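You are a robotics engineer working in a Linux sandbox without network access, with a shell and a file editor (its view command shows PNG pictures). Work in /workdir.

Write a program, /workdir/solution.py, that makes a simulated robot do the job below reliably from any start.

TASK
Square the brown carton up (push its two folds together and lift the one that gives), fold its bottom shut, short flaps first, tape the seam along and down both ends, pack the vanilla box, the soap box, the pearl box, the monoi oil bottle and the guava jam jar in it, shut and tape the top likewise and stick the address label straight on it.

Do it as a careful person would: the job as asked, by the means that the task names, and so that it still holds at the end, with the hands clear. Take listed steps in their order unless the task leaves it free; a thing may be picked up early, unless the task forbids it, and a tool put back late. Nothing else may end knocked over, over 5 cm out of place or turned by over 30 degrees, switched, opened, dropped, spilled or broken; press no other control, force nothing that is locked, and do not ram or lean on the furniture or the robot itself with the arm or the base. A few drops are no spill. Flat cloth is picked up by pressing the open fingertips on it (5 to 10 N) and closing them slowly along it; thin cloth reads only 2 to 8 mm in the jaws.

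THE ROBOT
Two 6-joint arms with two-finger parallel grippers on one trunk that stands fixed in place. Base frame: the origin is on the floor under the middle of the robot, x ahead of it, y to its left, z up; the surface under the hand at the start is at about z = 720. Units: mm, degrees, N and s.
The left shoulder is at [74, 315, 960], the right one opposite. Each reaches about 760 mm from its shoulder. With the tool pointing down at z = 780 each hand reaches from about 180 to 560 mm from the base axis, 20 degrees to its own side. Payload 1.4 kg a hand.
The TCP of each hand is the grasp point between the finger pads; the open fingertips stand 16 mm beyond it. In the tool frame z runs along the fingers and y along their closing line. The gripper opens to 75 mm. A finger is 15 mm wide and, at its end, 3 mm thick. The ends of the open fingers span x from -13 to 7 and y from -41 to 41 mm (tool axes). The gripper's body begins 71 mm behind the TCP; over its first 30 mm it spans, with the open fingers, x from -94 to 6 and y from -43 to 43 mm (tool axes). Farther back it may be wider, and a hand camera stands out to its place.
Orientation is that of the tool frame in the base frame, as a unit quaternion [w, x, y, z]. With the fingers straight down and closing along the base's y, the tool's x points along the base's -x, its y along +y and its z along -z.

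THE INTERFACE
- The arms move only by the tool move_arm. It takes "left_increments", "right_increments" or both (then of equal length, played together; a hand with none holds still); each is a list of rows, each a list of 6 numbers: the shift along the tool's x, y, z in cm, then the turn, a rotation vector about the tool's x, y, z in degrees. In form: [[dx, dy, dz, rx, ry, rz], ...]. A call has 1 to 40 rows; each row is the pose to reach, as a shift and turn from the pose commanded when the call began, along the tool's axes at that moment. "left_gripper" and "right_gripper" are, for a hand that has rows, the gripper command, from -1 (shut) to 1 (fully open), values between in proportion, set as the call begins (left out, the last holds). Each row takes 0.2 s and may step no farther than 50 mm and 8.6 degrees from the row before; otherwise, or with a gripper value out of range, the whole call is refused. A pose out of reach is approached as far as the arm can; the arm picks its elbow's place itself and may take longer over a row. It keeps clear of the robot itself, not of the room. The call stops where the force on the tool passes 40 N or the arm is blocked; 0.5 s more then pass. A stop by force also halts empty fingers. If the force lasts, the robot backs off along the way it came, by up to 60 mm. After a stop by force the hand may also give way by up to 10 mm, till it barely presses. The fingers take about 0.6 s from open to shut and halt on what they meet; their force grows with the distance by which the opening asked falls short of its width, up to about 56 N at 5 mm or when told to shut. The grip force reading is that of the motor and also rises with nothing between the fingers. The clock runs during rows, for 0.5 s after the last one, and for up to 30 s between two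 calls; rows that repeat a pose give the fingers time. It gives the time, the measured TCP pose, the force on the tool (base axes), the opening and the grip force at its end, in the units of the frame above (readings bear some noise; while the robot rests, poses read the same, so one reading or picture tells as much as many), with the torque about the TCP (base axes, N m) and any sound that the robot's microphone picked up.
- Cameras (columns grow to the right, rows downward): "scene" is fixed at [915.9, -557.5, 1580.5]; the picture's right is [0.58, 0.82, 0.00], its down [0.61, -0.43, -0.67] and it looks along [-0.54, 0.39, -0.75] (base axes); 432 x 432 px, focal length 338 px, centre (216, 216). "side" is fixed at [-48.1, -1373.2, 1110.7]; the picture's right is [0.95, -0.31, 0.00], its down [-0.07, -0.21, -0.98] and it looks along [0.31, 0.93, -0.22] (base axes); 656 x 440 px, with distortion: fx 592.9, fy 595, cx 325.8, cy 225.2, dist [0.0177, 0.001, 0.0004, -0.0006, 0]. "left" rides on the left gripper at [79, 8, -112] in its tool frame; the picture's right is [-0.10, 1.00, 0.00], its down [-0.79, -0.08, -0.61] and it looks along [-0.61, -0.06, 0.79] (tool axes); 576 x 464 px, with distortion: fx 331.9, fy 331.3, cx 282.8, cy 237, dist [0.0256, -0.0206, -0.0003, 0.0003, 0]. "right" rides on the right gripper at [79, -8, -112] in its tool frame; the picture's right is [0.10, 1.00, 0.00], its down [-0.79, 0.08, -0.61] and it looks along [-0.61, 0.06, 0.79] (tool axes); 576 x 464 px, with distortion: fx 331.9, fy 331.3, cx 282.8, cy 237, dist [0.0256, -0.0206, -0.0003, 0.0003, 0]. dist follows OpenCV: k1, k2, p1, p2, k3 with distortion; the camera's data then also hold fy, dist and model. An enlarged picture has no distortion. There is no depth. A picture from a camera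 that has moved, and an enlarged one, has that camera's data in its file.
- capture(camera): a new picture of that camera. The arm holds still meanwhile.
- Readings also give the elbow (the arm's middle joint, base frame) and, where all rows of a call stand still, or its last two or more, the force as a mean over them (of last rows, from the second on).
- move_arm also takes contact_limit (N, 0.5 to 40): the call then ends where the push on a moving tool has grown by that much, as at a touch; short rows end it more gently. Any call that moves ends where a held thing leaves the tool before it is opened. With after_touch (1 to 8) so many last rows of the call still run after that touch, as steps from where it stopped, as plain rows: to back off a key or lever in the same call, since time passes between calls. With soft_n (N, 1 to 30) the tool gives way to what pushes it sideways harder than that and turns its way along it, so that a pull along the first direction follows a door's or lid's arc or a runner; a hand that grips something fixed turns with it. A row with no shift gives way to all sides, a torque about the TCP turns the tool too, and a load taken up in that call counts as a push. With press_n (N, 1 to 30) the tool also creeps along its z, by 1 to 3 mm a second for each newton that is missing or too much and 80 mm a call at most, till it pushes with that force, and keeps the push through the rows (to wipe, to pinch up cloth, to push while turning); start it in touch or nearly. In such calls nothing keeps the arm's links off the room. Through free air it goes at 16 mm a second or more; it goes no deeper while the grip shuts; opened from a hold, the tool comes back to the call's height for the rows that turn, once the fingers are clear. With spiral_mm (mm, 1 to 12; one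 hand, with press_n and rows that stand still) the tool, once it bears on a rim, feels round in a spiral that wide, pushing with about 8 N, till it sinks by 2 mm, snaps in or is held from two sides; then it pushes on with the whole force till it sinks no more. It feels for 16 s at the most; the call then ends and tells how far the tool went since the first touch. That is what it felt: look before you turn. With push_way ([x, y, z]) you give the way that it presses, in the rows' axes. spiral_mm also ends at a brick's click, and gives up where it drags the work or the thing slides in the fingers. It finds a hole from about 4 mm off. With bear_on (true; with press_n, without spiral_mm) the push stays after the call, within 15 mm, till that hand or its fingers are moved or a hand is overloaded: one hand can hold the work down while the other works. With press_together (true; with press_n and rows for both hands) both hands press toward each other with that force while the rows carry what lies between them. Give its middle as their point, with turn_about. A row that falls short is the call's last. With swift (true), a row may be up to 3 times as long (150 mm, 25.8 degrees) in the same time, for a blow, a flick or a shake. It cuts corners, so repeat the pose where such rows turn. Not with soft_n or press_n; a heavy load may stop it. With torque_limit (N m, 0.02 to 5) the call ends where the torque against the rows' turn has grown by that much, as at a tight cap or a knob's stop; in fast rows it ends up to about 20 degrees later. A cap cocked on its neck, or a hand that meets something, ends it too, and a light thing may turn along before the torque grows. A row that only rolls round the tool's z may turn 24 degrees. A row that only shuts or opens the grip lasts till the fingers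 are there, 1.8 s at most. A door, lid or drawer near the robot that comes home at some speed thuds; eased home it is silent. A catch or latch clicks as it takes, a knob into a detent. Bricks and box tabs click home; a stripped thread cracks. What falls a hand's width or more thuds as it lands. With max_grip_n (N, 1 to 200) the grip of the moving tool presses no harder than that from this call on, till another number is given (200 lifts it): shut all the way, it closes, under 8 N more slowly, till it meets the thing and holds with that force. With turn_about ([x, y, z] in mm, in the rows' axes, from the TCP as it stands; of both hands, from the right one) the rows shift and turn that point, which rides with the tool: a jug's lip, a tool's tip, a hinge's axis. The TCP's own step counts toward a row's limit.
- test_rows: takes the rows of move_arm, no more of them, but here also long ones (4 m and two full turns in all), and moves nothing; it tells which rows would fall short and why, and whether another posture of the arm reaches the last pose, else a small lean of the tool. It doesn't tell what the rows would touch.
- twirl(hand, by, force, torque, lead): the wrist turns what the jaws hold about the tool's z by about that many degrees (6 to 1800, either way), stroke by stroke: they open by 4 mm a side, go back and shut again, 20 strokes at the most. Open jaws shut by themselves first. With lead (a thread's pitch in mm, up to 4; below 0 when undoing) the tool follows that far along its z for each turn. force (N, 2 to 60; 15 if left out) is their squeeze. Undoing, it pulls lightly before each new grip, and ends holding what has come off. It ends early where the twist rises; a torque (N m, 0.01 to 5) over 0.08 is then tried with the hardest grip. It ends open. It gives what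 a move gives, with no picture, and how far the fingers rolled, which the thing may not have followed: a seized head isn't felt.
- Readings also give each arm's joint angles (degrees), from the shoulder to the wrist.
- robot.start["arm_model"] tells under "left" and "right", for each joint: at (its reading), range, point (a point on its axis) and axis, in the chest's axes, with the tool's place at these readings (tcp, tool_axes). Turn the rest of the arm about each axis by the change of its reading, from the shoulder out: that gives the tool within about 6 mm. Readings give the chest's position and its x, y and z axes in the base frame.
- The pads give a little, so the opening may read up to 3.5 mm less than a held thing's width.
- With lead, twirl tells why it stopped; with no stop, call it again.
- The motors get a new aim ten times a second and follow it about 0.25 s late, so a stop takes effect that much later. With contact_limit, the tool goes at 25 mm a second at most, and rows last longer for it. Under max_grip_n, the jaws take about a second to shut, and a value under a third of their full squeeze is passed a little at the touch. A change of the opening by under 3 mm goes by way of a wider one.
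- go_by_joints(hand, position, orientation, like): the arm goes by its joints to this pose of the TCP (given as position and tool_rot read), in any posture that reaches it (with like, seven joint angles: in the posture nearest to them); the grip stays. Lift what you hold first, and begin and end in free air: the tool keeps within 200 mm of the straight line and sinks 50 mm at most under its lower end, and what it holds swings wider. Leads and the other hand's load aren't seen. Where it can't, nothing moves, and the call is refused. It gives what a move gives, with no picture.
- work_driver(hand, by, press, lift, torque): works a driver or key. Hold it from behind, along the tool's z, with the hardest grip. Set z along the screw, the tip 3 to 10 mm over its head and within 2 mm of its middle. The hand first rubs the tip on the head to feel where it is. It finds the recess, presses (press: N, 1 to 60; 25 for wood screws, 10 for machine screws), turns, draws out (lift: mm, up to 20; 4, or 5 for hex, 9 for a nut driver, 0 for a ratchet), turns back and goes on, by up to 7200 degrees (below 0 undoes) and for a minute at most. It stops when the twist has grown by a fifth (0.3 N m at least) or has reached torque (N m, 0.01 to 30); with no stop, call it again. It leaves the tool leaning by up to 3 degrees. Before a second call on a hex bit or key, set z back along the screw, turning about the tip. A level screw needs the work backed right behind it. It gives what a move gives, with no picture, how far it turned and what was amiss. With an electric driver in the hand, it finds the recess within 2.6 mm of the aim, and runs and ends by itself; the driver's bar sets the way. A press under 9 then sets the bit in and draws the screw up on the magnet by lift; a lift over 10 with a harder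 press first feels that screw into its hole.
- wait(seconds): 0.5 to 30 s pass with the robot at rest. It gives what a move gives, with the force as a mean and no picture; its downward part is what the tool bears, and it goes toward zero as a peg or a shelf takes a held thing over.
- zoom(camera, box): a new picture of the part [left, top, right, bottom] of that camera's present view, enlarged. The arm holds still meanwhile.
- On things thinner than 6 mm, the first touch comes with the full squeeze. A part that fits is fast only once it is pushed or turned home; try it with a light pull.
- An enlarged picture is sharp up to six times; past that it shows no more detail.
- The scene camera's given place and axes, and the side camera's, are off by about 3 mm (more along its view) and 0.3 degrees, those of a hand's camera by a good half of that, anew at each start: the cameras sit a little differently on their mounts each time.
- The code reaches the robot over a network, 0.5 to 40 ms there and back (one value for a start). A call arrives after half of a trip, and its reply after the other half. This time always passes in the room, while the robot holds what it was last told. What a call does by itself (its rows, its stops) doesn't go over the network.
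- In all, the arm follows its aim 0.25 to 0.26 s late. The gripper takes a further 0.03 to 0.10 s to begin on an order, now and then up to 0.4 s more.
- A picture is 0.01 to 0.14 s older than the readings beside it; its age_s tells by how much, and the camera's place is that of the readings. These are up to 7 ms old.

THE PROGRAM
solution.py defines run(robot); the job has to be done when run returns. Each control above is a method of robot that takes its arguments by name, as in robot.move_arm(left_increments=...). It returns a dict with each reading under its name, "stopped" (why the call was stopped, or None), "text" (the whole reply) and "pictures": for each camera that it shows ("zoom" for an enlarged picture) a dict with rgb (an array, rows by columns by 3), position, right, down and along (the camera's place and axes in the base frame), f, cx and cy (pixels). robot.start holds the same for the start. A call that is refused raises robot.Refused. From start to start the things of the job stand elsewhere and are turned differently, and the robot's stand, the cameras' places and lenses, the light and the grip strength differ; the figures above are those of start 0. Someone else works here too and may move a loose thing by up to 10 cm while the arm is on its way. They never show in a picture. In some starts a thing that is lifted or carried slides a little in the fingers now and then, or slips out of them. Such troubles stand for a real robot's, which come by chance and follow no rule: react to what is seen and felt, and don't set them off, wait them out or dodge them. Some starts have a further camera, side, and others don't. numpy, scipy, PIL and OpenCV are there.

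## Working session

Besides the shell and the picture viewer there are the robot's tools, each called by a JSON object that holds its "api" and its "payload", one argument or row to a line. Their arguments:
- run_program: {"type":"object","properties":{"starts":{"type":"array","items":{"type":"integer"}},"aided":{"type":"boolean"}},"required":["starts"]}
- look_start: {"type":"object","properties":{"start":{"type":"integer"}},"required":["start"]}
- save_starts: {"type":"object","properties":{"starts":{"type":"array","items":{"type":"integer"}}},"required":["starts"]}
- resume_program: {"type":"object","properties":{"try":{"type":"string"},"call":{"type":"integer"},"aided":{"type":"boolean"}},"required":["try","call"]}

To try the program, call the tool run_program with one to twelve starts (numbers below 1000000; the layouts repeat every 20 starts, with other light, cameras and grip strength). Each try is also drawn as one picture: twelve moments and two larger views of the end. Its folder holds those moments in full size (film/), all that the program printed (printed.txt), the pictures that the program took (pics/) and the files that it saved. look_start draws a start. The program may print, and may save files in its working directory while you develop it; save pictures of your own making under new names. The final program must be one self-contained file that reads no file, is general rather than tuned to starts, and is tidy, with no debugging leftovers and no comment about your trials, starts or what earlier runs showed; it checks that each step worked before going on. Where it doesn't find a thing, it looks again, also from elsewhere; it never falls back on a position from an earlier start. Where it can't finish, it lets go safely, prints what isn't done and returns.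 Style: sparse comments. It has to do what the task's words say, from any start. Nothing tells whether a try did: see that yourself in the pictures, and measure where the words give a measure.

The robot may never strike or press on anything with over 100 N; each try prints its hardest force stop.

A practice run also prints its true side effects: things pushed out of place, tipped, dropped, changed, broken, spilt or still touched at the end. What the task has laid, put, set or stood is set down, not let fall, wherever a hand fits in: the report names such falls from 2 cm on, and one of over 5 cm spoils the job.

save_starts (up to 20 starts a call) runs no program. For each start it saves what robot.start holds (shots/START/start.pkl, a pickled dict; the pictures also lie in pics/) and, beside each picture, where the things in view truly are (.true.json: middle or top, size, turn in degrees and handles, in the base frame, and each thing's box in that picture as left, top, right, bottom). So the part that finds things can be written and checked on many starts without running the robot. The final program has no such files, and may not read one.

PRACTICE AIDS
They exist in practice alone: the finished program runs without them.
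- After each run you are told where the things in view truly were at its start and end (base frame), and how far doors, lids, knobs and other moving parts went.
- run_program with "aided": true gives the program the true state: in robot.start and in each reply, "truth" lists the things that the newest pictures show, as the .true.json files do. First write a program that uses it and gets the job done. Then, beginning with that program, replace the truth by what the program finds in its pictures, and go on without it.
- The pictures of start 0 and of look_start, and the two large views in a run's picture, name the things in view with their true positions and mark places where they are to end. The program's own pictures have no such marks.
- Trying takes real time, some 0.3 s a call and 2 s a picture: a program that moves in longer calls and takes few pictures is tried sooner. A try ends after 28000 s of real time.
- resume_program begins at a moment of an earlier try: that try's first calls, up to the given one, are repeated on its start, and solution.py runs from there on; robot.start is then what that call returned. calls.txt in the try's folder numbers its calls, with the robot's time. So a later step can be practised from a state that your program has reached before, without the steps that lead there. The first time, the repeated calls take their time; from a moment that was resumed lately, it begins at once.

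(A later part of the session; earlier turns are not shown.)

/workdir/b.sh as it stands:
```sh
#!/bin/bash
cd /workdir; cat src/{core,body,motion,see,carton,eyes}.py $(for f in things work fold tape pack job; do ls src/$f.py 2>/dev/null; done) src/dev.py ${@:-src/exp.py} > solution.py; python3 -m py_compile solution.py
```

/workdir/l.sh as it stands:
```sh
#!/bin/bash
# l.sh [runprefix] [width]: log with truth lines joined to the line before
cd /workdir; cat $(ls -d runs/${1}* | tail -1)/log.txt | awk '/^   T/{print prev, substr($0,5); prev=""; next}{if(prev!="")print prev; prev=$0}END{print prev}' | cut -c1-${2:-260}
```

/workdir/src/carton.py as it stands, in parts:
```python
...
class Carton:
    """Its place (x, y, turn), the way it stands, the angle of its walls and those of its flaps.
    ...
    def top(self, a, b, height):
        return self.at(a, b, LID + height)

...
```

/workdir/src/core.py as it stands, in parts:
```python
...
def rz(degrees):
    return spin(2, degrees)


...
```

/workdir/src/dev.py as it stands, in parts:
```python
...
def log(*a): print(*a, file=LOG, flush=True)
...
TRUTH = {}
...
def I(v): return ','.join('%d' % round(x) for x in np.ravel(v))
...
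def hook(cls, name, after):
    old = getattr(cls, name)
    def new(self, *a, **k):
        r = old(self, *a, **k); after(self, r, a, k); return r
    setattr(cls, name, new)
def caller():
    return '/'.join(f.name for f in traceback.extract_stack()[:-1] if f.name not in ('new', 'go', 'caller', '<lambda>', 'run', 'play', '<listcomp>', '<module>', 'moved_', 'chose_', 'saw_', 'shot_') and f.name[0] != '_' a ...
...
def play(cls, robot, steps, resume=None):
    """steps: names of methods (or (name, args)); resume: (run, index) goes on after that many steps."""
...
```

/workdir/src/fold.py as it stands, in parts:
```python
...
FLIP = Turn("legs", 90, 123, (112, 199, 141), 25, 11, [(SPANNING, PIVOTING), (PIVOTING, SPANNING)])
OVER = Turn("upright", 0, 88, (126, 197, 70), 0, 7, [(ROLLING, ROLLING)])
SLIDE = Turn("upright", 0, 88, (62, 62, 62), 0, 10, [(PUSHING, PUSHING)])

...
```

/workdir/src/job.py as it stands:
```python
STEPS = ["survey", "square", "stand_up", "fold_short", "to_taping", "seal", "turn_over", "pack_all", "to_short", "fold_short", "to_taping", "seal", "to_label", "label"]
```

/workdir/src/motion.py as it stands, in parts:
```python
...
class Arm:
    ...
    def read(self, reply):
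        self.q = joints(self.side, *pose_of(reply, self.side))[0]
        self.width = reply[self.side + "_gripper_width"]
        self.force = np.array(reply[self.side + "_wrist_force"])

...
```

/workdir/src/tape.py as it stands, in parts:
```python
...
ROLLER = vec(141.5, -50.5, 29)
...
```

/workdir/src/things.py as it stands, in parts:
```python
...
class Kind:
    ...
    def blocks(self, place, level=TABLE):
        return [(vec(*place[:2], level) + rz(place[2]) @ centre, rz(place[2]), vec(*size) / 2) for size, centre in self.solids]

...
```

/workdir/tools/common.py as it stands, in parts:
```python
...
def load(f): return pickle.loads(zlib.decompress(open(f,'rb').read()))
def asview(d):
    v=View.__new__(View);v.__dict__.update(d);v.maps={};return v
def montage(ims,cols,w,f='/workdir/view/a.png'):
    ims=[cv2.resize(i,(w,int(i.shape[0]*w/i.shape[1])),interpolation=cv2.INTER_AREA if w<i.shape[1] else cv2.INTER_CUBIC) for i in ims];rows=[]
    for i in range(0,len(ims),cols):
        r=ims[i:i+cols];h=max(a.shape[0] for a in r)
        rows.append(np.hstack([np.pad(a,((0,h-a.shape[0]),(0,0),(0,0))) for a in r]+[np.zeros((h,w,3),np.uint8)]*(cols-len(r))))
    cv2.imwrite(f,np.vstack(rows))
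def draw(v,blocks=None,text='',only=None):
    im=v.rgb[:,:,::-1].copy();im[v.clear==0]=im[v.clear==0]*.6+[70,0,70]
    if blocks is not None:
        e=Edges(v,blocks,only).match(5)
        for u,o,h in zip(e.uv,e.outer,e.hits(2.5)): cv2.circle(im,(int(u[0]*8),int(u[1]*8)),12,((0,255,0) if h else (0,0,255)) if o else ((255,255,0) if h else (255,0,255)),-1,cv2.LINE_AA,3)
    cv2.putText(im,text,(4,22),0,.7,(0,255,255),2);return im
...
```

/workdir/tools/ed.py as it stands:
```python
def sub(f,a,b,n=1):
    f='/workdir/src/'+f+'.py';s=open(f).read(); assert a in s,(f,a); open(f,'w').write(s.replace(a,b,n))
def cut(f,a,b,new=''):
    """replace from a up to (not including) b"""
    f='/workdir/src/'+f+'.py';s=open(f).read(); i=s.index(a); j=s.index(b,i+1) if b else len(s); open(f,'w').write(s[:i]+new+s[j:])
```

{"api": "resume_program", "payload": {
  "try": "045_start0",
  "call": 77,
  "aided": true
}}

```text
start 0: the program ran to its end; ended at 226 s after 40 calls; force stops 0; side effects: none; picture: runs/047_start0/film.png
truly, at the start (base frame, mm): brown carton middle [405.0, 35.0, 722.0], turned -90.0 degrees; vanilla box middle [488.0, -574.0, 733.0], turned 179.0 degrees; brown carton inside top [355.0, 35.0, 808.0], turned -90.0 degrees; soap box middle [349.0, 301.0, 734.0], turned -39.0 degrees; pearl box middle [313.0, 402.0, 737.0], turned 36.0 degrees; monoi oil bottle middle [242.0, 315.0, 759.0], turned 64.0 degrees; guava jam jar middle [444.0, 419.0, 753.0], turned -56.0 degrees; address label middle [565.0, 295.0, 795.0], turned -90.0 degrees; brown carton back bottom flap middle [306.0, -135.0, 732.0], turned to 0.0 degrees (shut 90.0, open 0.0); brown carton front bottom flap middle [306.0, 35.0, 722.0], turned to 0.0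 degrees (shut 90.0, open 0.0); brown carton right bottom flap middle [310.0, -170.0, 725.0], turned to -0.0 degrees (shut 90.0, open 0.0); brown carton left bottom flap middle [310.0, 70.0, 729.0], turned to 0.0 degrees (shut 90.0, open 0.0); brown carton back wall middle [405.0, -135.0, 732.0], turned to 178.0 degrees (shut 90.0, open 0.0); brown carton right wall middle [405.0, -170.0, 725.0], turned to 2.0 degrees (shut 90.0, open 0.0); brown carton left wall middle [405.0, 70.0, 729.0], turned to 2.0 degrees (shut 90.0, open 0.0); brown carton back top flap middle [504.0, -135.0, 732.0], turned to 0.0 degrees (shut 90.0, open 0.0)
truly, at the end (base frame, mm): brown carton middle [293.0, -11.0, 861.0], turned -79.0 degrees; vanilla box middle [488.0, -574.0, 733.0], turned 179.0 degrees; brown carton inside top [378.0, 6.0, 911.0], turned -79.0 degrees; soap box middle [349.0, 301.0, 734.0], turned -39.0 degrees; pearl box middle [313.0, 402.0, 737.0], turned 36.0 degrees; monoi oil bottle middle [242.0, 315.0, 759.0], turned 64.0 degrees; guava jam jar middle [444.0, 419.0, 753.0], turned -56.0 degrees; address label middle [565.0, 295.0, 795.0], turned -90.0 degrees; brown carton left bottom flap middle [362.0, 80.0, 912.0], turned to 91.5 degrees (shut 90.0, open 0.0); brown carton right bottom flap middle [396.0, -73.0, 913.0], turned to 90.6 degrees (shut 90.0, open 0.0); brown carton left wall middle [355.0, 123.0, 861.0], turned to 88.0 degrees (shut 90.0, open 0.0); brown carton right wall middle [403.0, -116.0, 861.0], turned to 88.0 degrees (shut 90.0, open 0.0); brown carton front bottom flap middle [293.0, -11.0, 960.0], turned to 0.0 degrees (shut 90.0, open 0.0); brown carton back bottom flap middle [465.0, 18.0, 960.0], turned to 0.0 degrees (shut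 90.0, open 0.0); brown carton back wall middle [465.0, 18.0, 861.0], turned to 92.0 degrees (shut 90.0, open 0.0); brown carton left top flap middle [355.0, 123.0, 767.0], turned to -0.0 degrees (shut 90.0, open 0.0)
truly, parts that move: brown carton back bottom flap turns from 90 (shut) to 0 (open) degrees: 0 at the start, 0 to 0 on the way, 0 at the end; brown carton front bottom flap turns from 90 (shut) to 0 (open) degrees: 0 at the start, 0 to 0 on the way, 0 at the end; brown carton right bottom flap turns from 90 (shut) to 0 (open) degrees: -0 at the start, -0 to 149.1 on the way, 90.6 at the end; brown carton left bottom flap turns from 90 (shut) to 0 (open) degrees: 0 at the start, 0 to 150.5 on the way, 91.5 at the end; brown carton back wall turns from 90 (shut) to 0 (open) degrees: 178 at the start, 86.6 to 178 on the way, 92 at the end; brown carton right wall turns from 90 (shut) to 0 (open) degrees: 2 at the start, 2 to 93.4 on the way, 88 at the end; brown carton left wall turns from 90 (shut) to 0 (open) degrees: 2 at the start, 2 to 93.4 on the way, 88 at the end; brown carton back top flap turns from 90 (shut) to 0 (open) degrees: 0 at the start, 0 to 0 on the way, 0 at the end
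```

```bash
cd /workdir && ./l.sh 047 170 | grep -v fit_carton | head -90
```

```text
== 2 stand_up
  choose stand_up/turn_carton/approach/plan ['383', '0', '10'] 20
m78 t156 turn_carton/approach/arrive/travel r e-1,-2,-3 F2,0,0 w0 
m79 t161 turn_carton/approach/arrive/travel l e-2,2,-2 F0,0,2 w59 
  SAW v31 lying [401.8 -72.6   1.5] w94 -2,-2,1,-2 -4,1,0,-1 off 3 
m83 t163 stand_up/turn_carton/follow l e-2,2,-1 F-2,0,1 w59 r e-2,-1,0 F-1,0,1 w0 
      left tip-wall 3,16,16 age 0 axis [-100.   -3.    0.]
      right tip-wall -3,-23,23 age 0 axis [-100.   -3.    0.]
m84 t163 stand_up/turn_carton/settle l e3,-1,1 F0,1,2 w59 r e2,0,1 F-2,0,0 w0 
m85 t164 stand_up/turn_carton/settle l e-2,0,-1 F-1,-1,-2 w59 r e-2,1,-2 F0,0,0 w0 
m86 t165 stand_up/turn_carton/follow l e1,-1,1 F0,2,1 w59 r e-1,-2,-4 F2,-2,0 w0 rw=90
      left tip-wall 5,3,18 age 0 axis [-100.   -3.    0.]
      right tip-wall -3,-4,19 age 0 axis [-100.   -3.    0.]
m87 t167 stand_up/turn_carton/follow l e0,-4,3 F-1,11,0 w59 r e-2,1,-3 F0,-11,-1 w0 
      left tip-wall 4,1,19 age 0 axis [-100.   -3.    0.]
      right tip-wall -4,0,20 age 0 axis [-100.   -3.    0.]
m88 t168 stand_up/turn_carton/follow l e-6,-2,-6 F1,10,-4 w59 r e-2,3,-2 F-1,-11,-2 w0 brow=396,-67,767,-87,4 rw=86
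      left tip-wall 6,-1,21 age 0 axis [-100.   -5.    4.]
      right tip-wall -3,-1,20 age 0 axis [-100.   -5.    4.]
m89 t171 stand_up/turn_carton/follow l e-5,-4,-3 F-2,7,-1 w59 r e1,3,2 F-1,-9,0 w0 brow=323,-40,842,-81,46
      left tip-wall 20,1,10 age 0 axis [-69.  -7.  72.]
      right tip-wall 14,0,14 age 0 axis [-69.  -7.  72.]
m90 t174 stand_up/turn_carton/follow l e0,-2,-3 F-1,11,-1 w59 r e-1,4,1 F3,-10,0 w0 brow=297,-15,879,-79,89 rw=90
      left tip-wall 21,5,-6 age 0 axis [ -3.   2. 100.]
      right tip-wall 22,4,-2 age 0 axis [ -3.   2. 100.]
m91 t176 stand_up/turn_carton/follow l e-2,-2,1 F-2,10,2 w59 r e1,4,3 F2,-11,1 w0 brow=297,-15,864,-78,90
      left tip-wall 21,5,-7 age 0 axis [ -1.   2. 100.]
      right tip-wall 22,5,-3 age 0 axis [ -1.   2. 100.]
m92 t178 stand_up/turn_carton/follow l e1,-2,-2 F0,0,-2 w59 r e-1,1,-3 F0,0,0 w0 brow=294,-13,861,-79,90
      left tip-wall 16,53,21 age 0 axis [  0.   0. 100.]
      right tip-wall 32,-48,27 age 0 axis [  0.   0. 100.]
  SAW v32 legs [376.9   2.  101.1] w91 -1,1,0,-1 2,2,1,-2 off 6 
== ck03 call 93 t178 cpu 2 21:01:52
== 3 fold_short
  choose _to_flaps/approach/plan/plan_flaps ['0', '0', '0'] 36
  choose _to_flaps/approach/plan/plan_flaps ['0', '0', '0'] 21
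m94 t181 me_to_flaps/approach/arrive/travel l e0,1,0 F3,1,2 w0 
m95 t184 me_to_flaps/approach/arrive/travel r e4,0,0 F0,0,-2 w0 
  SAW v35 legs [379.4   1.  100.6] w91 0,0,0,-2 4,5,0,-1 off 3 
m99 t186 fold_short/come_to_flaps l e-1,0,0 F-1,0,0 w0 r e0,-1,-3 F2,-1,0 w0 
m100 t187 fold_short/come_to_flaps/settle r e-1,0,0 F0,0,0 w0 
m101 t188 fold_short/come_to_flaps l e0,1,-1 F-3,-1,-2 w0 r e-1,1,1 F3,0,1 w0 
m102 t189 fold_short/press l e0,-2,3 F-1,4,1 w0 r e-3,4,5 F4,-4,1 w0 lbf=13 rbf=13
m103 t190 fold_short/press l e-2,1,-1 F-3,4,2 w0 r e-2,0,1 F4,-3,3 w0 lbf=38 rbf=37
m104 t191 fold_short/press l e-3,9,-8 F0,5,4 w0 r e0,-10,-3 F1,-4,4 w0 lbf=66 rbf=60
m105 t192 fold_short/press l e-2,7,-8 F0,0,4 w0 r e0,-10,-1 F1,-2,4 w0 lbf=96 rbf=90
m106 t194 fold_short/press l e1,4,-1 F1,0,4 w0 r e-1,-4,1 F-1,2,4 w0 lbf=100 rbf=101
m107 t195 fold_short/press l e0,2,2 F-1,-1,1 w0 lbf=150
m109 t208 fold_short/press l e-3,2,-4 F3,-1,1 w0 lbf=112
m110 t209 fold_short/press l e-12,8,-16 F2,-1,2 w0 r e0,-3,0 F1,0,4 w0 lbf=123 rw=88
m111 t211 fold_short/press r e2,1,5 F-2,2,2 w0 rbf=149
m113 t223 fold_short/press r e-2,-1,-1 F2,2,0 w0 rbf=110
m114 t225 fold_short l e0,0,-1 F2,-1,-1 w0 r e-1,0,2 F-3,1,-2 w0 lbf=92 rbf=91
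  SAW v38 legs [379.6  -1.  101. ] w92 -1,90,0,91 4,6,1,0 off 2 
== ck04 call 117 t225 cpu 2 21:03:34
```

```bash
cd /workdir && export OMP_NUM_THREADS=1
python3 - <<'E'
exec(open('tools/ed.py').read())
sub('fold','(126, 197, 70), 0, 7,','(126, 197, 70), 0, 11,')
sub('fold','(62, 62, 62), 0, 10,','(62, 62, 62), 0, 12,')
E
cat > src/exp.py <<'E'
def gun_(g,r,a,k):
    t=TRUTH.get('blue tape gun')
    if t and g.right.hold and 'roll' in caller():
        p,R=g.right.pose;q=p+R@(g.right.hold[0]+g.right.hold[1]@ROLLER)
        log('      roller',I(rz(-g.carton.yaw)@(q-g.carton.top(0,0,0))))
hook(Mover,'move',gun_)
def run(robot):
    g=play(Packer,robot,STEPS[:6],resume=('047_start0',4))
E
./b.sh
```

```text
(no output)
```

{"api": "resume_program", "payload": {
  "try": "047_start0",
  "call": 117,
  "aided": true
}}

```text
start 0: the program ran to its end; ended at 509 s after 145 calls; force stops 1, the hardest at 40 N; side effects: none; picture: runs/048_start0/film.png
truly, at the start (base frame, mm): brown carton middle [405.0, 35.0, 722.0], turned -90.0 degrees; vanilla box middle [488.0, -574.0, 733.0], turned 179.0 degrees; brown carton inside top [355.0, 35.0, 808.0], turned -90.0 degrees; soap box middle [349.0, 301.0, 734.0], turned -39.0 degrees; pearl box middle [313.0, 402.0, 737.0], turned 36.0 degrees; monoi oil bottle middle [242.0, 315.0, 759.0], turned 64.0 degrees; guava jam jar middle [444.0, 419.0, 753.0], turned -56.0 degrees; address label middle [565.0, 295.0, 795.0], turned -90.0 degrees; brown carton back bottom flap middle [306.0, -135.0, 732.0], turned to 0.0 degrees (shut 90.0, open 0.0); brown carton front bottom flap middle [306.0, 35.0, 722.0], turned to 0.0 degrees (shut 90.0, open 0.0); brown carton right bottom flap middle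 [310.0, -170.0, 725.0], turned to -0.0 degrees (shut 90.0, open 0.0); brown carton left bottom flap middle [310.0, 70.0, 729.0], turned to 0.0 degrees (shut 90.0, open 0.0); brown carton back wall middle [405.0, -135.0, 732.0], turned to 178.0 degrees (shut 90.0, open 0.0); brown carton right wall middle [405.0, -170.0, 725.0], turned to 2.0 degrees (shut 90.0, open 0.0); brown carton left wall middle [405.0, 70.0, 729.0], turned to 2.0 degrees (shut 90.0, open 0.0); brown carton back top flap middle [504.0, -135.0, 732.0], turned to 0.0 degrees (shut 90.0, open 0.0)
truly, at the end (base frame, mm): brown carton middle [464.0, 264.0, 861.0], turned 102.0 degrees; vanilla box middle [488.0, -574.0, 733.0], turned 179.0 degrees; brown carton inside top [380.0, 246.0, 911.0], turned 102.0 degrees; soap box middle [375.0, 392.0, 734.0], turned 15.0 degrees; pearl box middle [309.0, 415.0, 737.0], turned 49.0 degrees; monoi oil bottle middle [242.0, 315.0, 759.0], turned 64.0 degrees; guava jam jar middle [444.0, 419.0, 753.0], turned -56.0 degrees; address label middle [565.0, 295.0, 795.0], turned -90.0 degrees; blue tape gun middle [430.0, -372.0, 749.0], turned 11.0 degrees; brown carton left wall middle [406.0, 124.0, 861.0], turned to 91.6 degrees (shut 90.0, open 0.0); brown carton left bottom flap middle [395.0, 166.0, 913.0], turned to 90.2 degrees (shut 90.0, open 0.0); brown carton front bottom flap middle [438.0, 258.0, 950.0], turned to 39.3 degrees (shut 90.0, open 0.0); brown carton left top flap middle [405.0, 124.0, 766.0], turned to 0.0 degrees (shut 90.0, open 0.0); brown carton back bottom flap middle [322.0, 228.0, 951.0], turned to 37.6 degrees (shut 90.0, open 0.0); carton leaflet middle [714.0, -20.0, 853.0], turned -90.0 degrees; brown carton back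 wall middle [296.0, 222.0, 861.0], turned to 88.4 degrees (shut 90.0, open 0.0)
truly, parts that move: brown carton back bottom flap turns from 90 (shut) to 0 (open) degrees: 0 at the start, 0 to 65.7 on the way, 37.6 at the end; brown carton front bottom flap turns from 90 (shut) to 0 (open) degrees: 0 at the start, -2.6 to 52.5 on the way, 39.3 at the end; brown carton right bottom flap turns from 90 (shut) to 0 (open) degrees: -0 at the start, -0 to 150.1 on the way, 91.1 at the end; brown carton left bottom flap turns from 90 (shut) to 0 (open) degrees: 0 at the start, 0 to 150.4 on the way, 90.2 at the end; brown carton back wall turns from 90 (shut) to 0 (open) degrees: 178 at the start, 86.6 to 178 on the way, 88.4 at the end; brown carton right wall turns from 90 (shut) to 0 (open) degrees: 2 at the start, 2 to 93.4 on the way, 87.7 at the end; brown carton left wall turns from 90 (shut) to 0 (open) degrees: 2 at the start, 2 to 93.4 on the way, 91.6 at the end; brown carton back top flap turns from 90 (shut) to 0 (open) degrees: 0 at the start, -6.5 to 7.1 on the way, -1.2 at the end
```

```bash
cd /workdir && ./l.sh 048 170 | grep -v fit_carton | head -150
```

```text
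== 4 to_taping
  choose to_taping/bring ['433', '-100', '5'] 10
  choose to_taping/bring/step_toward ['1', '0', '0'] 40
  choose bring/drag/approach/plan/plan_drag ['right', '2', '0', '30', '0'] 40
m118 t231 ing/drag/approach/plan/home/travel l e-1,0,1 F0,-1,1 w0 
m119 t234 /bring/drag/approach/arrive/travel r e1,2,-2 F-2,-2,-3 w49 
  SAW v40 legs [377.9   0.4 100.8] w92 0,90,0,91 4,8,2,0 off 2 
m122 t235 to_taping/bring/drag r e0,-1,-1 F2,2,2 w49 
m123 t237 to_taping/bring/drag r e1,-2,-1 F3,3,2 w49 
m125 t245 to_taping/bring/drag r e-2,0,-3 F-2,-2,-4 w3 brow=428,-8,875,-175,93 fbf=-3
m126 t246 to_taping/bring/drag r e0,0,-1 F2,2,2 w3 brow=431,-12,861,-175,90 fbf=0
m128 t249 to_taping/bring/drag r e0,-2,3 F0,0,0 w50 
  SAW v42 legs [ 431.8 -100.3    4.7] w92 1,90,0,89 1,0,-1,-1 off 1 
== ck05 call 130 t249 cpu 5 21:06:50
== 5 seal
  choose _to_flaps/approach/plan/plan_flaps ['0', '0', '0'] 107
  choose _to_flaps/approach/plan/plan_flaps ['0', '0', '0'] 96
m131 t253 me_to_flaps/approach/arrive/travel r e-1,0,1 F2,-1,1 w0 
m132 t257 me_to_flaps/approach/arrive/travel l e-1,1,0 F-1,2,-2 w0 
  SAW v45 legs [431.5 -99.2   4.8] w92 1,91,-1,90 0,0,-1,0 off 1 
m136 t258 seal/shut_long/come_to_flaps l e-2,2,0 F0,1,0 w0 r e-1,0,1 F1,-1,1 w0 
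m137 t259 eal/shut_long/come_to_flaps/settle l e0,-2,0 F-2,2,-1 w0 
m138 t260 eal/shut_long/come_to_flaps/settle l e0,0,-2 F2,-2,1 w0 
m139 t261 seal/shut_long/come_to_flaps l e2,1,3 F-2,1,-1 w0 r e0,0,0 F0,-1,1 w0 
m140 t262 seal/shut_long/fold_long l e3,-2,5 F1,5,2 w0 r e-3,7,0 F3,-5,1 w0 brow=434,-7,865,-177,91 fbf=15
m141 t263 seal/shut_long/fold_long l e5,19,-8 F-3,9,3 w0 r e0,-2,-3 F1,-5,1 w0 brow=436,-16,869,-177,92 btf=4 fbf=17
m142 t264 seal/shut_long/fold_long l e3,39,-21 F0,7,4 w0 r e3,-13,-5 F1,-6,2 w0 brow=437,-29,861,-177,90 btf=7 fbf=7
m143 t265 seal/shut_long/fold_long l e1,38,-6 F-1,8,13 w0 r e4,-19,-7 F1,-6,2 w0 brow=437,-35,861,-176,90 bbf=3 btf=4
m144 t267 seal/shut_long brow=438,-46,860,-176,90 bbf=9 fbf=5 ftf=-11
m145 t269 seal/shut_long/fold_long l e1,25,-9 F0,9,14 w0 r e-1,-5,-8 F3,-5,2 w0 brow=438,-49,860,-176,89 bbf=36 ftf=-13
m146 t270 seal/shut_long/fold_long l e1,18,-9 F1,4,11 w0 r e-5,1,-7 F-1,0,1 w0 brow=438,-56,860,-176,90 bbf=24
m147 t271 seal/shut_long/fold_long l e0,13,-9 F0,4,12 w0 r e-16,0,-17 F-1,0,3 w0 brow=438,-62,860,-176,90 bbf=30 ftf=-11
m148 t272 seal/shut_long/fold_long l e-33,43,-76 F0,0,0 w0 r e-13,-4,-10 F-2,1,6 w0 brow=438,-68,870,-176,93 bbf=50 ftf=1
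m150 t296 seal/shut_long l e2,-2,-2 F3,-2,1 w0 r e0,-1,-1 F-2,-1,-1 w0 brow=454,-68,861,-179,90 bbf=26 btf=1
m151 t297 seal/shut_long/travel r e-1,-1,-1 F3,-1,0 w50 
  choose approach/plan_straddle/plan_beside ['-24', '46'] 10
  choose approach/plan_straddle/plan_beside ['-24', '46'] 10
m152 t299 l/shut_long/approach/arrive/travel l e-1,1,1 F-2,5,-2 w75 
m155 t303 oach/see_carton/look/arrive/travel l e-2,0,1 F2,-2,2 w75 
m157 t305 oach/see_carton/look/arrive/travel r e2,0,-2 F1,0,-2 w75 
m159 t307 ng/approach/see_carton/home/travel r e1,1,-1 F0,2,-1 w75 
m160 t310 ng/approach/see_carton/home/travel l e-1,2,-1 F-1,-2,-3 w75 
  SAW v50 legs [ 449.2 -156.5    0.4] w92 52,90,40,90 1,5,0,1 off 100 
  choose approach/plan_straddle/plan_beside ['-24', '46'] 10
  choose approach/plan_straddle/plan_beside ['-24', '46'] 10
m162 t317 l/shut_long/approach/arrive/travel l e-1,1,3 F0,2,-1 w75 
  SAW v52 legs [ 449.2 -157.5    0.1] w92 29,89,38,89 1,5,-4,1 off 1 
  choose _to_flaps/approach/plan/plan_flaps ['0', '0', '0'] 46
  choose _to_flaps/approach/plan/plan_flaps ['0', '0', '0'] 89
m165 t322 me_to_flaps/approach/arrive/travel l e-1,1,1 F2,-2,2 w0 
m166 t324 me_to_flaps/approach/arrive/travel r e0,-2,-1 F1,0,1 w0 
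  SAW v55 legs [ 447.1 -156.3    0.3] w93 25,89,39,89 1,4,0,0 off 2 
m170 t327 seal/shut_long/come_to_flaps l e-1,1,4 F0,1,0 w0 r e-2,-1,-2 F2,0,0 w0 
m171 t327 eal/shut_long/come_to_flaps/settle l e-1,0,-1 F-3,2,-1 w0 r e0,0,0 F0,-1,-1 w0 
m172 t328 eal/shut_long/come_to_flaps/settle l e2,0,-2 F2,-2,1 w0 
m173 t329 seal/shut_long/come_to_flaps l e1,1,0 F-4,4,-2 w0 r e2,1,0 F3,0,0 w0 
m174 t330 seal/shut_long/fold_long l e-10,0,-7 F-1,1,6 w0 r e0,9,2 F1,-2,-1 w0 brow=454,-61,861,179,90
m175 t332 seal/shut_long/fold_long l e-6,-3,20 F-2,-1,15 w0 r e1,3,0 F2,0,0 w0 fbf=10
m176 t334 seal/shut_long 
m177 t335 seal/shut_long/fold_long l e-10,-14,18 F-1,1,17 w0 r e-6,10,-2 F2,-2,3 w0 brow=454,-56,861,179,90 bbf=37 fbf=18 ftf=4
m178 t336 seal/shut_long/fold_long l e-8,-11,15 F0,0,17 w0 r e-7,6,1 F-1,0,6 w0 brow=454,-51,861,179,90 bbf=56 btf=-3 fbf=22
m179 t337 seal/shut_long/fold_long l e-7,-2,8 F-2,-1,18 w0 r e-1,7,14 F-2,0,12 w0 brow=454,-40,859,179,89 bbf=65 btf=-6 fbf=27
m181 t361 seal/shut_long l e2,-4,-3 F-1,0,0 w0 r e2,0,3 F-3,0,-2 w0 brow=457,-21,861,175,90 bbf=38 fbf=10 ftf=2
m182 t362 seal/shut_long/travel r e0,1,2 F1,0,1 w50 
  choose approach/plan_straddle/plan_beside ['-24', '46'] 10
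  choose approach/plan_straddle/plan_beside ['-24', '46'] 10
m183 t365 l/shut_long/approach/arrive/travel l e-2,0,3 F1,-4,2 w74 
  SAW v57 legs [ 440.2 -108.8   -5.7] w93 38,87,45,88 -1,5,-2,0 off 48 
  choose approach/plan_straddle/plan_beside ['-24', '46'] 10
  choose approach/plan_straddle/plan_beside ['-24', '46'] 10
m186 t368 l/shut_long/approach/arrive/travel l e-1,0,-1 F1,-4,3 w74 
  SAW v59 legs [ 439.3 -107.1   -5.6] w93 37,90,46,88 -2,4,-1,0 off 2 
  choose _to_flaps/approach/plan/plan_flaps ['0', '0', '0'] 81
  choose _to_flaps/approach/plan/plan_flaps ['0', '0', '0'] 111
m189 t371 me_to_flaps/approach/arrive/travel l e-1,-1,3 F-3,2,-2 w0 
m190 t373 me_to_flaps/approach/arrive/travel r e-1,-1,0 F-3,0,-1 w0 btf=-1
  SAW v62 legs [ 440.  -108.7   -5.6] w93 38,89,46,88 -1,5,0,0 off 2 
m194 t375 seal/shut_long/come_to_flaps l e-2,1,2 F1,0,2 w0 r e-1,0,-1 F0,-1,1 w0 
m195 t376 eal/shut_long/come_to_flaps/settle l e1,-1,0 F-3,1,-1 w0 
m196 t377 eal/shut_long/come_to_flaps/settle r e0,0,-1 F-2,0,0 w0 
m197 t378 seal/shut_long/come_to_flaps l e1,-1,4 F0,2,1 w0 r e0,0,0 F-1,-2,0 w0 
m198 t379 seal/shut_long/fold_long l e-11,-3,-9 F0,0,6 w0 r e1,9,2 F-1,0,0 w0 brow=457,-7,861,174,89 fbf=15
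m199 t380 seal/shut_long/fold_long l e-9,-3,4 F0,-1,11 w0 r e2,4,1 F-2,0,0 w0 brow=459,11,859,174,87 fbf=36
m200 t383 seal/shut_long brow=460,24,856,174,84 fbf=49
m201 t384 seal/shut_long/fold_long l e-12,-1,-12 F0,-1,12 w0 r e-12,-1,-14 F0,-3,4 w0 
m202 t385 seal/shut_long/fold_long l e-13,5,-20 F1,-2,12 w0 r e-16,-7,-26 F0,-2,0 w0 brow=456,40,857,177,89 fbf=52 rw=91
m204 t409 seal/shut_long l e3,0,-4 F2,-1,0 w0 r e2,0,-3 F0,0,0 w0 brow=457,28,861,-176,90 fbf=26 ftf=6 rw=88
m205 t410 seal/shut_long/travel r e0,1,0 F2,-1,0 w50 
  choose approach/plan_straddle/plan_beside ['-24', '46'] 10
  choose approach/plan_straddle/plan_beside ['-24', '46'] 10
m206 t413 l/shut_long/approach/arrive/travel l e-3,0,-7 F-1,2,-1 w74 
m209 t415 oach/see_carton/look/arrive/travel l e-1,0,0 F0,-2,2 w74 
m211 t418 oach/see_carton/look/arrive/travel r e3,0,1 F0,0,-2 w74 
m213 t420 ng/approach/see_carton/home/travel r e-1,1,0 F-1,1,-2 w74 
m214 t422 ng/approach/see_carton/home/travel l e-1,2,0 F0,-1,-1 w74 
  SAW v67 legs [456.9 -60.5   3.8] w92 59,88,61,88 0,5,6,1 off 100 
  choose approach/plan_straddle/plan_beside ['-24', '46'] 10
  choose approach/plan_straddle/plan_beside ['-24', '46'] 10
m216 t428 l/shut_long/approach/arrive/travel l e-2,3,2 F-1,2,-1 w74 
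  SAW v69 legs [455.5 -60.5   3.7] w93 41,86,73,89 0,4,6,1 off 1 
m219 t431 seal/shut_long l e2,-3,9 F0,-2,4 w74 brow=460,23,861,-175,90
m220 t431 seal/shut_long/settle l e2,-3,8 F-1,-1,6 w74 
m221 t432 seal/shut_long/settle l e2,-4,8 F-2,1,5 w74 
m222 t433 seal/shut_long l e7,-14,27 F-3,-1,12 w74 brow=465,17,861,-175,90 bbf=35 fbf=31
  ! 435.7 ['stopped in row 9 (left hand): the force on the tool passed its limit at 40 N (the readings are from after the stop); the commanded pose is now the measured on
m223 t435 seal/shut_long l e0,0,0 F0,0,2 w74 brow=467,57,861,177,90 fbf=39 rbf=96 rw=92
  SAW v71 legs [458.7 -23.7  -4. ] w90 90,90,94,91 -6,3,6,1 off 37 
  choose seal/tape/plan_roller ['35', '5', '0'] -57
m226 t438 seal/tape/pick/arrive/travel r e-3,-3,-3 F0,-1,0 w49 rbf=102
  find tape gun [ 426.4 -371.9   11.4] 0.55 v[72]
m228 t440 seal/tape/pick r e-2,-5,-1 F-2,0,2 w49 
m229 t441 seal/tape/pick/settle r e1,0,0 F-1,0,0 w49 
m230 t442 seal/tape/pick r e-1,2,-2 F0,-1,1 w49 
m231 t443 seal/tape/pick/settle r e1,0,0 F0,0,-3 w49 
m233 t446 seal/tape/pick r e3,-1,2 F0,1,-5 w21 blue=424,-371,791,11,0
m234 t448 seal/tape r e1,2,4 F0,0,-6 w21 blue=420,-369,913,11,1
  choose seal/tape/plan_roller ['35', '5', '0'] -57
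m235 t453 seal/tape/travel r e-2,3,-5 F-1,0,-4 w21 blue=562,-27,1111,-6,89 fbf=38
m236 t454 seal/tape/settle r e-1,-1,-3 F-4,-1,-5 w21 blue=562,-30,1113,-6,89
m237 t455 seal/tape/settle r e0,0,1 F-1,0,-5 w21 blue=563,-28,1117,-4,90
m241 t459 seal/tape/roll r e6,-2,-7 F6,0,-2 w21 blue=596,-34,1020,-6,90 brow=460,58,861,178,90
      roller 141,-2,-51
m242 t460 seal/tape/roll r e-5,5,-9 F7,0,-3 w21 blue=568,-26,1051,-2,91 brow=433,61,861,179,90 rbf=98
      roller 115,8,-21
m243 t462 seal/tape/roll r e3,2,-5 F3,1,-3 w21 blue=542,-27,1084,-4,90
      roller 117,3,15
m244 t464 seal/tape/roll r e7,-3,-21 F1,1,-1 w21 blue=545,-34,1062,-11,87
      roller 118,-14,-11
m245 t466 seal/tape/roll r e39,-18,-46 F12,0,-3 w22 blue=517,-51,1041,-12,87 brow=424,44,861,176,90 bbf=39 rbf=100
      roller 87,-46,-30
m246 t468 seal/tape l e-5,6,-2 F1,-1,0 w74 blue=456,-37,1006,-14,87 brow=429,178,861,132,90 bbf=32 rbf=91 rw=89
m247 t470 seal/tape/home/travel l e1,10,28 F-1,-2,-2 w74 brow=481,271,861,108,90 bbf=38 pear=309,414,737,48,0 soap=376,391,734,16,0
m248 t475 seal/tape/roll r e-29,-14,-75 F0,1,-5 w22 blue=268,-32,996,-9,84
      roller -179,-53,-71
  choose seal/tape/plan_pin/plan_beside ['-90', '38'] -56
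m249 t478 seal/tape/travel l e-5,5,-12 F0,0,-1 w0 cart=714,-20,853,-90,0
m250 t480 seal/tape l e-10,8,-19 F6,-2,1 w0 
m251 t481 seal/tape l e-44,31,-45 F5,-2,3 w0 brow=465,264,861,102,90 fbf=44
m252 t484 seal/tape/roll r e-2,3,-1 F0,0,-2 w22 blue=237,-7,1042,9,92
      roller -140,3,-5
m253 t488 seal/tape/roll r e32,-1,19 F-2,-1,-5 w22 blue=331,-13,1048,5,93
      roller -64,-5,-9
m254 t491 seal/tape/roll r e-7,5,-6 F-1,-1,-5 w22 blue=249,-2,1107,10,90
      roller -151,5,49
m255 t492 seal/tape l e2,1,-6 F-5,1,-2 w0 fbf=39
m256 t501 seal/tape/put/arrive/travel r e0,0,-1 F-2,1,-4 w22 blue=422,-371,843,12,6
m257 t502 seal/tape/put r e-1,-3,1 F0,0,-2 w22 blue=422,-371,765,12,6
m258 t503 seal/tape/put/lower/settle r e2,-1,0 F-3,2,-2 w22 blue=426,-371,765,12,6
m259 t504 seal/tape/put/lower/settle r e1,0,0 F1,-1,-4 w22 
m260 t505 seal/tape/put/lower r e6,-4,3 F-1,0,2 w22 blue=430,-372,750,11,1
```

```bash
cd /workdir && ./l.sh 028 200 | head -22; ./l.sh 027 200 | head -22; ./l.sh 025 200 | tail -16
```

```text
   t177 w=88 bbf=7 btf=-1 fbf=53 ftf=2 lbf=90 rbf=89 C391,90,861 y-161 t90
   t181 w=88  C391,90,861 y-161 t90
left th45 m57,54 g137 l e[ -9  -4 -11] F[-2  3 -1] | r e[-10  15   4] F[-2 -1  0]   t182 w=88 fbf=56 rbf=88 C389,98,861 y-162 t90
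left th60 m60,54 g124 l e[-11  -1 -12] F[-0  2  3] | r e[-9 14  4] F[-3 -0  0]   t184 w=88 fbf=71 C390,98,861 y-162 t90
left th75 m60,54 g117 l e[-11   2 -10] F[-0 -0  4] | r e[-7 10  3] F[-1 -1  0]   t185 w=88 fbf=85 rbf=89 C390,98,861 y-162 t90
left th90 m60,54 g114 l e[-8 -3 -1] F[-2  0 11] | r e[-4  5  1] F[-2  0  0]   t186 w=88 btf=4 fbf=90 ftf=-2 rbf=90 C392,92,861 y-162 t90
   t187 w=88  C392,92,861 y-162 t90
right th5 m60,39 g109 l e[-9 -9 -2] F[-3  4 13] | r e[-7 10  2] F[ 3 -4  2]   t188 w=88 bbf=15 ftf=-3 C393,89,861 y-162 t90
right th15 m60,41 g97 l e[-9 -9 -2] F[-3  5 14] | r e[-5  4 -1] F[ 3 -5  2]   t190 w=88 bbf=20 C393,89,861 y-162 t90
right th30 m60,43 g78 l e[-9 -8 -2] F[-4  5 15] | r e[-1 -6 -2] F[ 2 -6  3]   t191 w=88 bbf=27 C393,89,861 y-162 t90
right th45 m60,46 g61 l e[-10  -7  -2] F[-3  2 14] | r e[-2 -3 -5] F[ 1 -3  4]   t192 w=88 bbf=47 ftf=-3 C392,90,861 y-162 t90
right th60 m60,50 g47 l e[-9 -6 -3] F[-3  3 16] | r e[-2 -3 -5] F[ 2 -3  6]   t193 w=88 bbf=64 C392,90,861 y-162 t90
right th75 m60,54 g39 l e[-9 -5 -3] F[-2  1 13] | r e[-2 -2 -7] F[ 1 -2  5]   t194 w=88 bbf=81 btf=5 C392,90,861 y-162 t90
right th90 m60,57 g37 l e[-10  -4  -4] F[-2  1 15] | r e[-1 -1 -1] F[-1 -3 10]   t195 w=88 bbf=90 C392,91,861 y-162 t90
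   t216 w=88 btf=4 ftf=-2 C392,91,861 y-162 t90
back th30 m56,43 g112 l e[ 1 -1  0] F[ 1 -0  0] | r e[ 1 -1 -6] F[-0  1 -1]   t218 w=88 bbf=53 btf=2 fbf=53 ftf=0 C393,93,861 y-162 t90
   t222 w=88  C393,93,861 y-162 t90
   t224 w=88 bbf=56 fbf=60 C393,93,861 y-162 t90
held m32,20 g145 l e[-8 -1 -0] F[-0  0 16] | r e[ 1  0 -1] F[-0  0 -1]   t226 w=88 bbf=90 fbf=90 C393,93,861 y-162 t90
at t232 roller [ 572.9 -397.1  748.5] e [ 0.7 -1.  -0.5] F [ 1.1 -0.8 -1.5] m28 gun-mine [array([-0.8,  0.7,  0.8])]
grip 21.8
held t233 roller [ 570.9 -396.1  746.5] e [-1.3  0.1 -2.5] F [ 0.1 -0.8  0. ] m28 gun-mine [array([1.2, 1.8, 2.1])]
 th0 m54,37 g98 l e[2 1 1] F[ 1 -1  0] | r e[ 2 -0  1] F[-1 -1 -0]   t177 w=88 bbf=7 fbf=53 ftf=2 lbf=90 rbf=89 C391,90,861 y-161 t90
 th90 m59,37 g129 l e[-26  19 -34] F[-0 -0  3] | r e[ 2 -0  2] F[-0 -0 -1]   t179 w=88 btf=-1 fbf=90 rbf=90 C369,156,861 y-168 t90
 th15 m59,39 g100 l e[-26  19 -35] F[ 1 -2  4] | r e[-17  20   1] F[ 2 -0 -0]   t180 w=88  C369,156,861 y-168 t90
 th30 m59,41 g81 l e[-26  19 -35] F[-0 -0  4] | r e[-20  16  -1] F[ 1 -0  1]   t181 w=88  C369,156,861 y-168 t90
 th50 m59,46 g58 l e[-26  19 -35] F[ 1 -0  4] | r e[-19   7  -9] F[ 0 -1  1]   t182 w=88  C369,156,861 y-168 t90
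 th70 m59,52 g44 l e[-26  19 -35] F[ 1 -1  4] | r e[-17  -5 -20] F[ 0 -1  1]   t184 w=88  C369,156,861 y-168 t90
 th90 m59,56 g41 l e[-26  19 -35] F[-0 -1  5] | r e[-15 -12 -24] F[ 1  0 -0]   t185 w=88  C369,156,861 y-168 t90
   t205 w=88  C369,156,861 y-168 t90
back th30 m55,42 g112 l e[ 1 -1 -0] F[ 1 -1  0] | r e[1 0 2] F[-2 -0 -2]   t207 w=88 btf=-1 fbf=53 rbf=88 C370,155,861 y-168 t90
   t213 w=88  C370,155,861 y-168 t90
   t214 w=88 fbf=54 C370,154,861 y-168 t90
held m43,20 g226 l e[-17  16  -4] F[-2 -3 19] | r e[1 0 1] F[ 1 -0  0]   t216 w=88 fbf=90 ftf=6 rbf=95 C368,161,861 y-168 t90
at t222 roller [ 571.9 -399.5  747.9] e [-0.2 -3.3 -1.1] F [ 0.1  1.3 -2.5] m28 gun-mine [array([0. , 2.5, 0.6])]
grip 21.7
held t223 roller [ 572.1 -400.1  747.9] e [ 0.  -3.9 -1.1] F [-1.   0.7  0.1] m28 gun-mine [array([-0.2,  3. ,  0.7])]
up t226 roller [ 577.8 -402.9 1007. ] e [ 5.7 -6.7  8. ] F [ 0.3  0.5 -6.1] m49 gun-mine [array([-1.9,  0.8, -1.4])]
over m43,9 g33 t232 roller [ 493.2  104.3 1000.4] e [-0.5  5.5  9.4] F [ 0.4 -0.4 -3.5] m9 gun-mine [array([-0.7,  2.3, -4.1])]   t232 w=88  C368,161,861 y-168 t90
MARK gun call 101
   truth a rbf=95.3 fbf=90.3 rw=87.7 bbf=6.9 bw=92.3 lbf=90.1 rtf=0.0 [([368.0, 161.0, 861.0], -168.0, 90)]
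   truth a rbf=95.3 fbf=90.3 rw=87.7 bbf=6.9 bw=92.3 lbf=90.1 rtf=0.0 [([368.0, 161.0, 861.0], -168.0, 90)]
  ! 126.0 ['left hand out of reach, approached as far as the arm can: row 1 (row 1: the arm would meet the other arm; short by 12.0 mm and 2.0 degrees)', 'right hand out of reach, approached as far as
 th10 m[-70, 21] l e[0 0 0] F[ 0  1 -0] | r e[0 0 0] F[-1 -0  0]   t126 w=88 bbf=2 btf=-1 C305,-21,861 y-89 t90
  ! 126.7 ['left hand out of reach, approached as far as the arm can: row 1 (row 1: the arm would meet the other arm; short by 31.0 mm and 6.0 degrees)', 'right hand out of reach, approached as far as
 th30 m[-60, 23] l e[0 0 0] F[-0  2  1] | r e[0 0 0] F[-2 -0 -0]   t127 w=88 bbf=3 C303,-22,861 y-89 t90
  ! 127.4 ['left hand out of reach, approached as far as the arm can: row 1 (row 1: the arm would meet the other arm; short by 25.0 mm and 5.0 degrees)', 'right hand out of reach, approached as far as
 th50 m[-51, 26] l e[0 0 0] F[-0 -0 -0] | r e[0 0 0] F[ 0 -0  0]   t127 w=88 bbf=1 C303,-22,861 y-89 t90
  ! 128.1 ['left hand out of reach, approached as far as the arm can: row 1 (row 1: the arm would meet the other arm; short by 24.0 mm and 5.0 degrees)', 'right hand out of reach, approached as far as
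 th70 m[-42, 30] l e[0 0 0] F[-0  0  1] | r e[0 0 0] F[ 0 -1  0]   t128 w=88  C303,-22,861 y-89 t90
  ! 128.8 ['left hand out of reach, approached as far as the arm can: row 1 (row 1: the arm would meet the other arm; short by 20.0 mm and 4.0 degrees)', 'right hand out of reach, approached as far as
 th90 m[-37, 34] l e[0 0 0] F[-0  0  0] | r e[0 0 0] F[ 0 -0 -1]   t129 w=88  C303,-22,861 y-89 t90
   truth a bbf=1.4 fbf=0.0 bw=92.1 lbf=86.7 rbf=82.8 lw=87.9 btf=-0.7 rw=87.9 [([303.0, -22.0, 861.0], -89.0, 90)]   t149 w=88  C303,-22,861 y-89 t90
MARK long call 67
  ! 150.1 ['left hand out of reach, approached as far as the arm can: row 1 (row 1: the arm would meet the other arm; short by 5.0 mm and 1.0 degrees)', 'right hand out of reach, approached as far as 
back th30 m[-60, 23] l e[0 0 0] F[ 0 -1  0] | r e[0 0 0] F[-1 -0 -0]   t150 w=88  C303,-22,861 y-89 t90
   t156 w=88  C303,-22,861 y-89 t90
   truth a bbf=1.4 fbf=0.0 bw=92.1 lbf=86.7 rbf=82.8 lw=87.9 btf=-0.7 rw=87.9 [([303.0, -22.0, 861.0], -89.0, 90)]
```

```bash
cd /workdir && export OMP_NUM_THREADS=1 && cat >> tools/common.py <<'E'
def views(run,ids):
    out=[]
    for i in ids:
        d=load(glob.glob('/workdir/runs/%s*/v%03d.pkz'%(run,i))[0]);v=asview(d[0]);v.T=d[1];v.guess=d[2];v.places=d[3];v.call=d[4];v.who=d[5];out.append(v)
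    return out
def ascarton(d):
    c=Carton.__new__(Carton);c.__dict__.update(d);return c
E
python3 - <<'E'
exec(open('tools/common.py').read())
V=views('048',[51,52,68,69,56,57])
montage([draw(v,ascarton(v.guess).blocks(),'%s %s'%(v.id,v.name)) for v in V],3,500)
E
```

```text
(no output)
```

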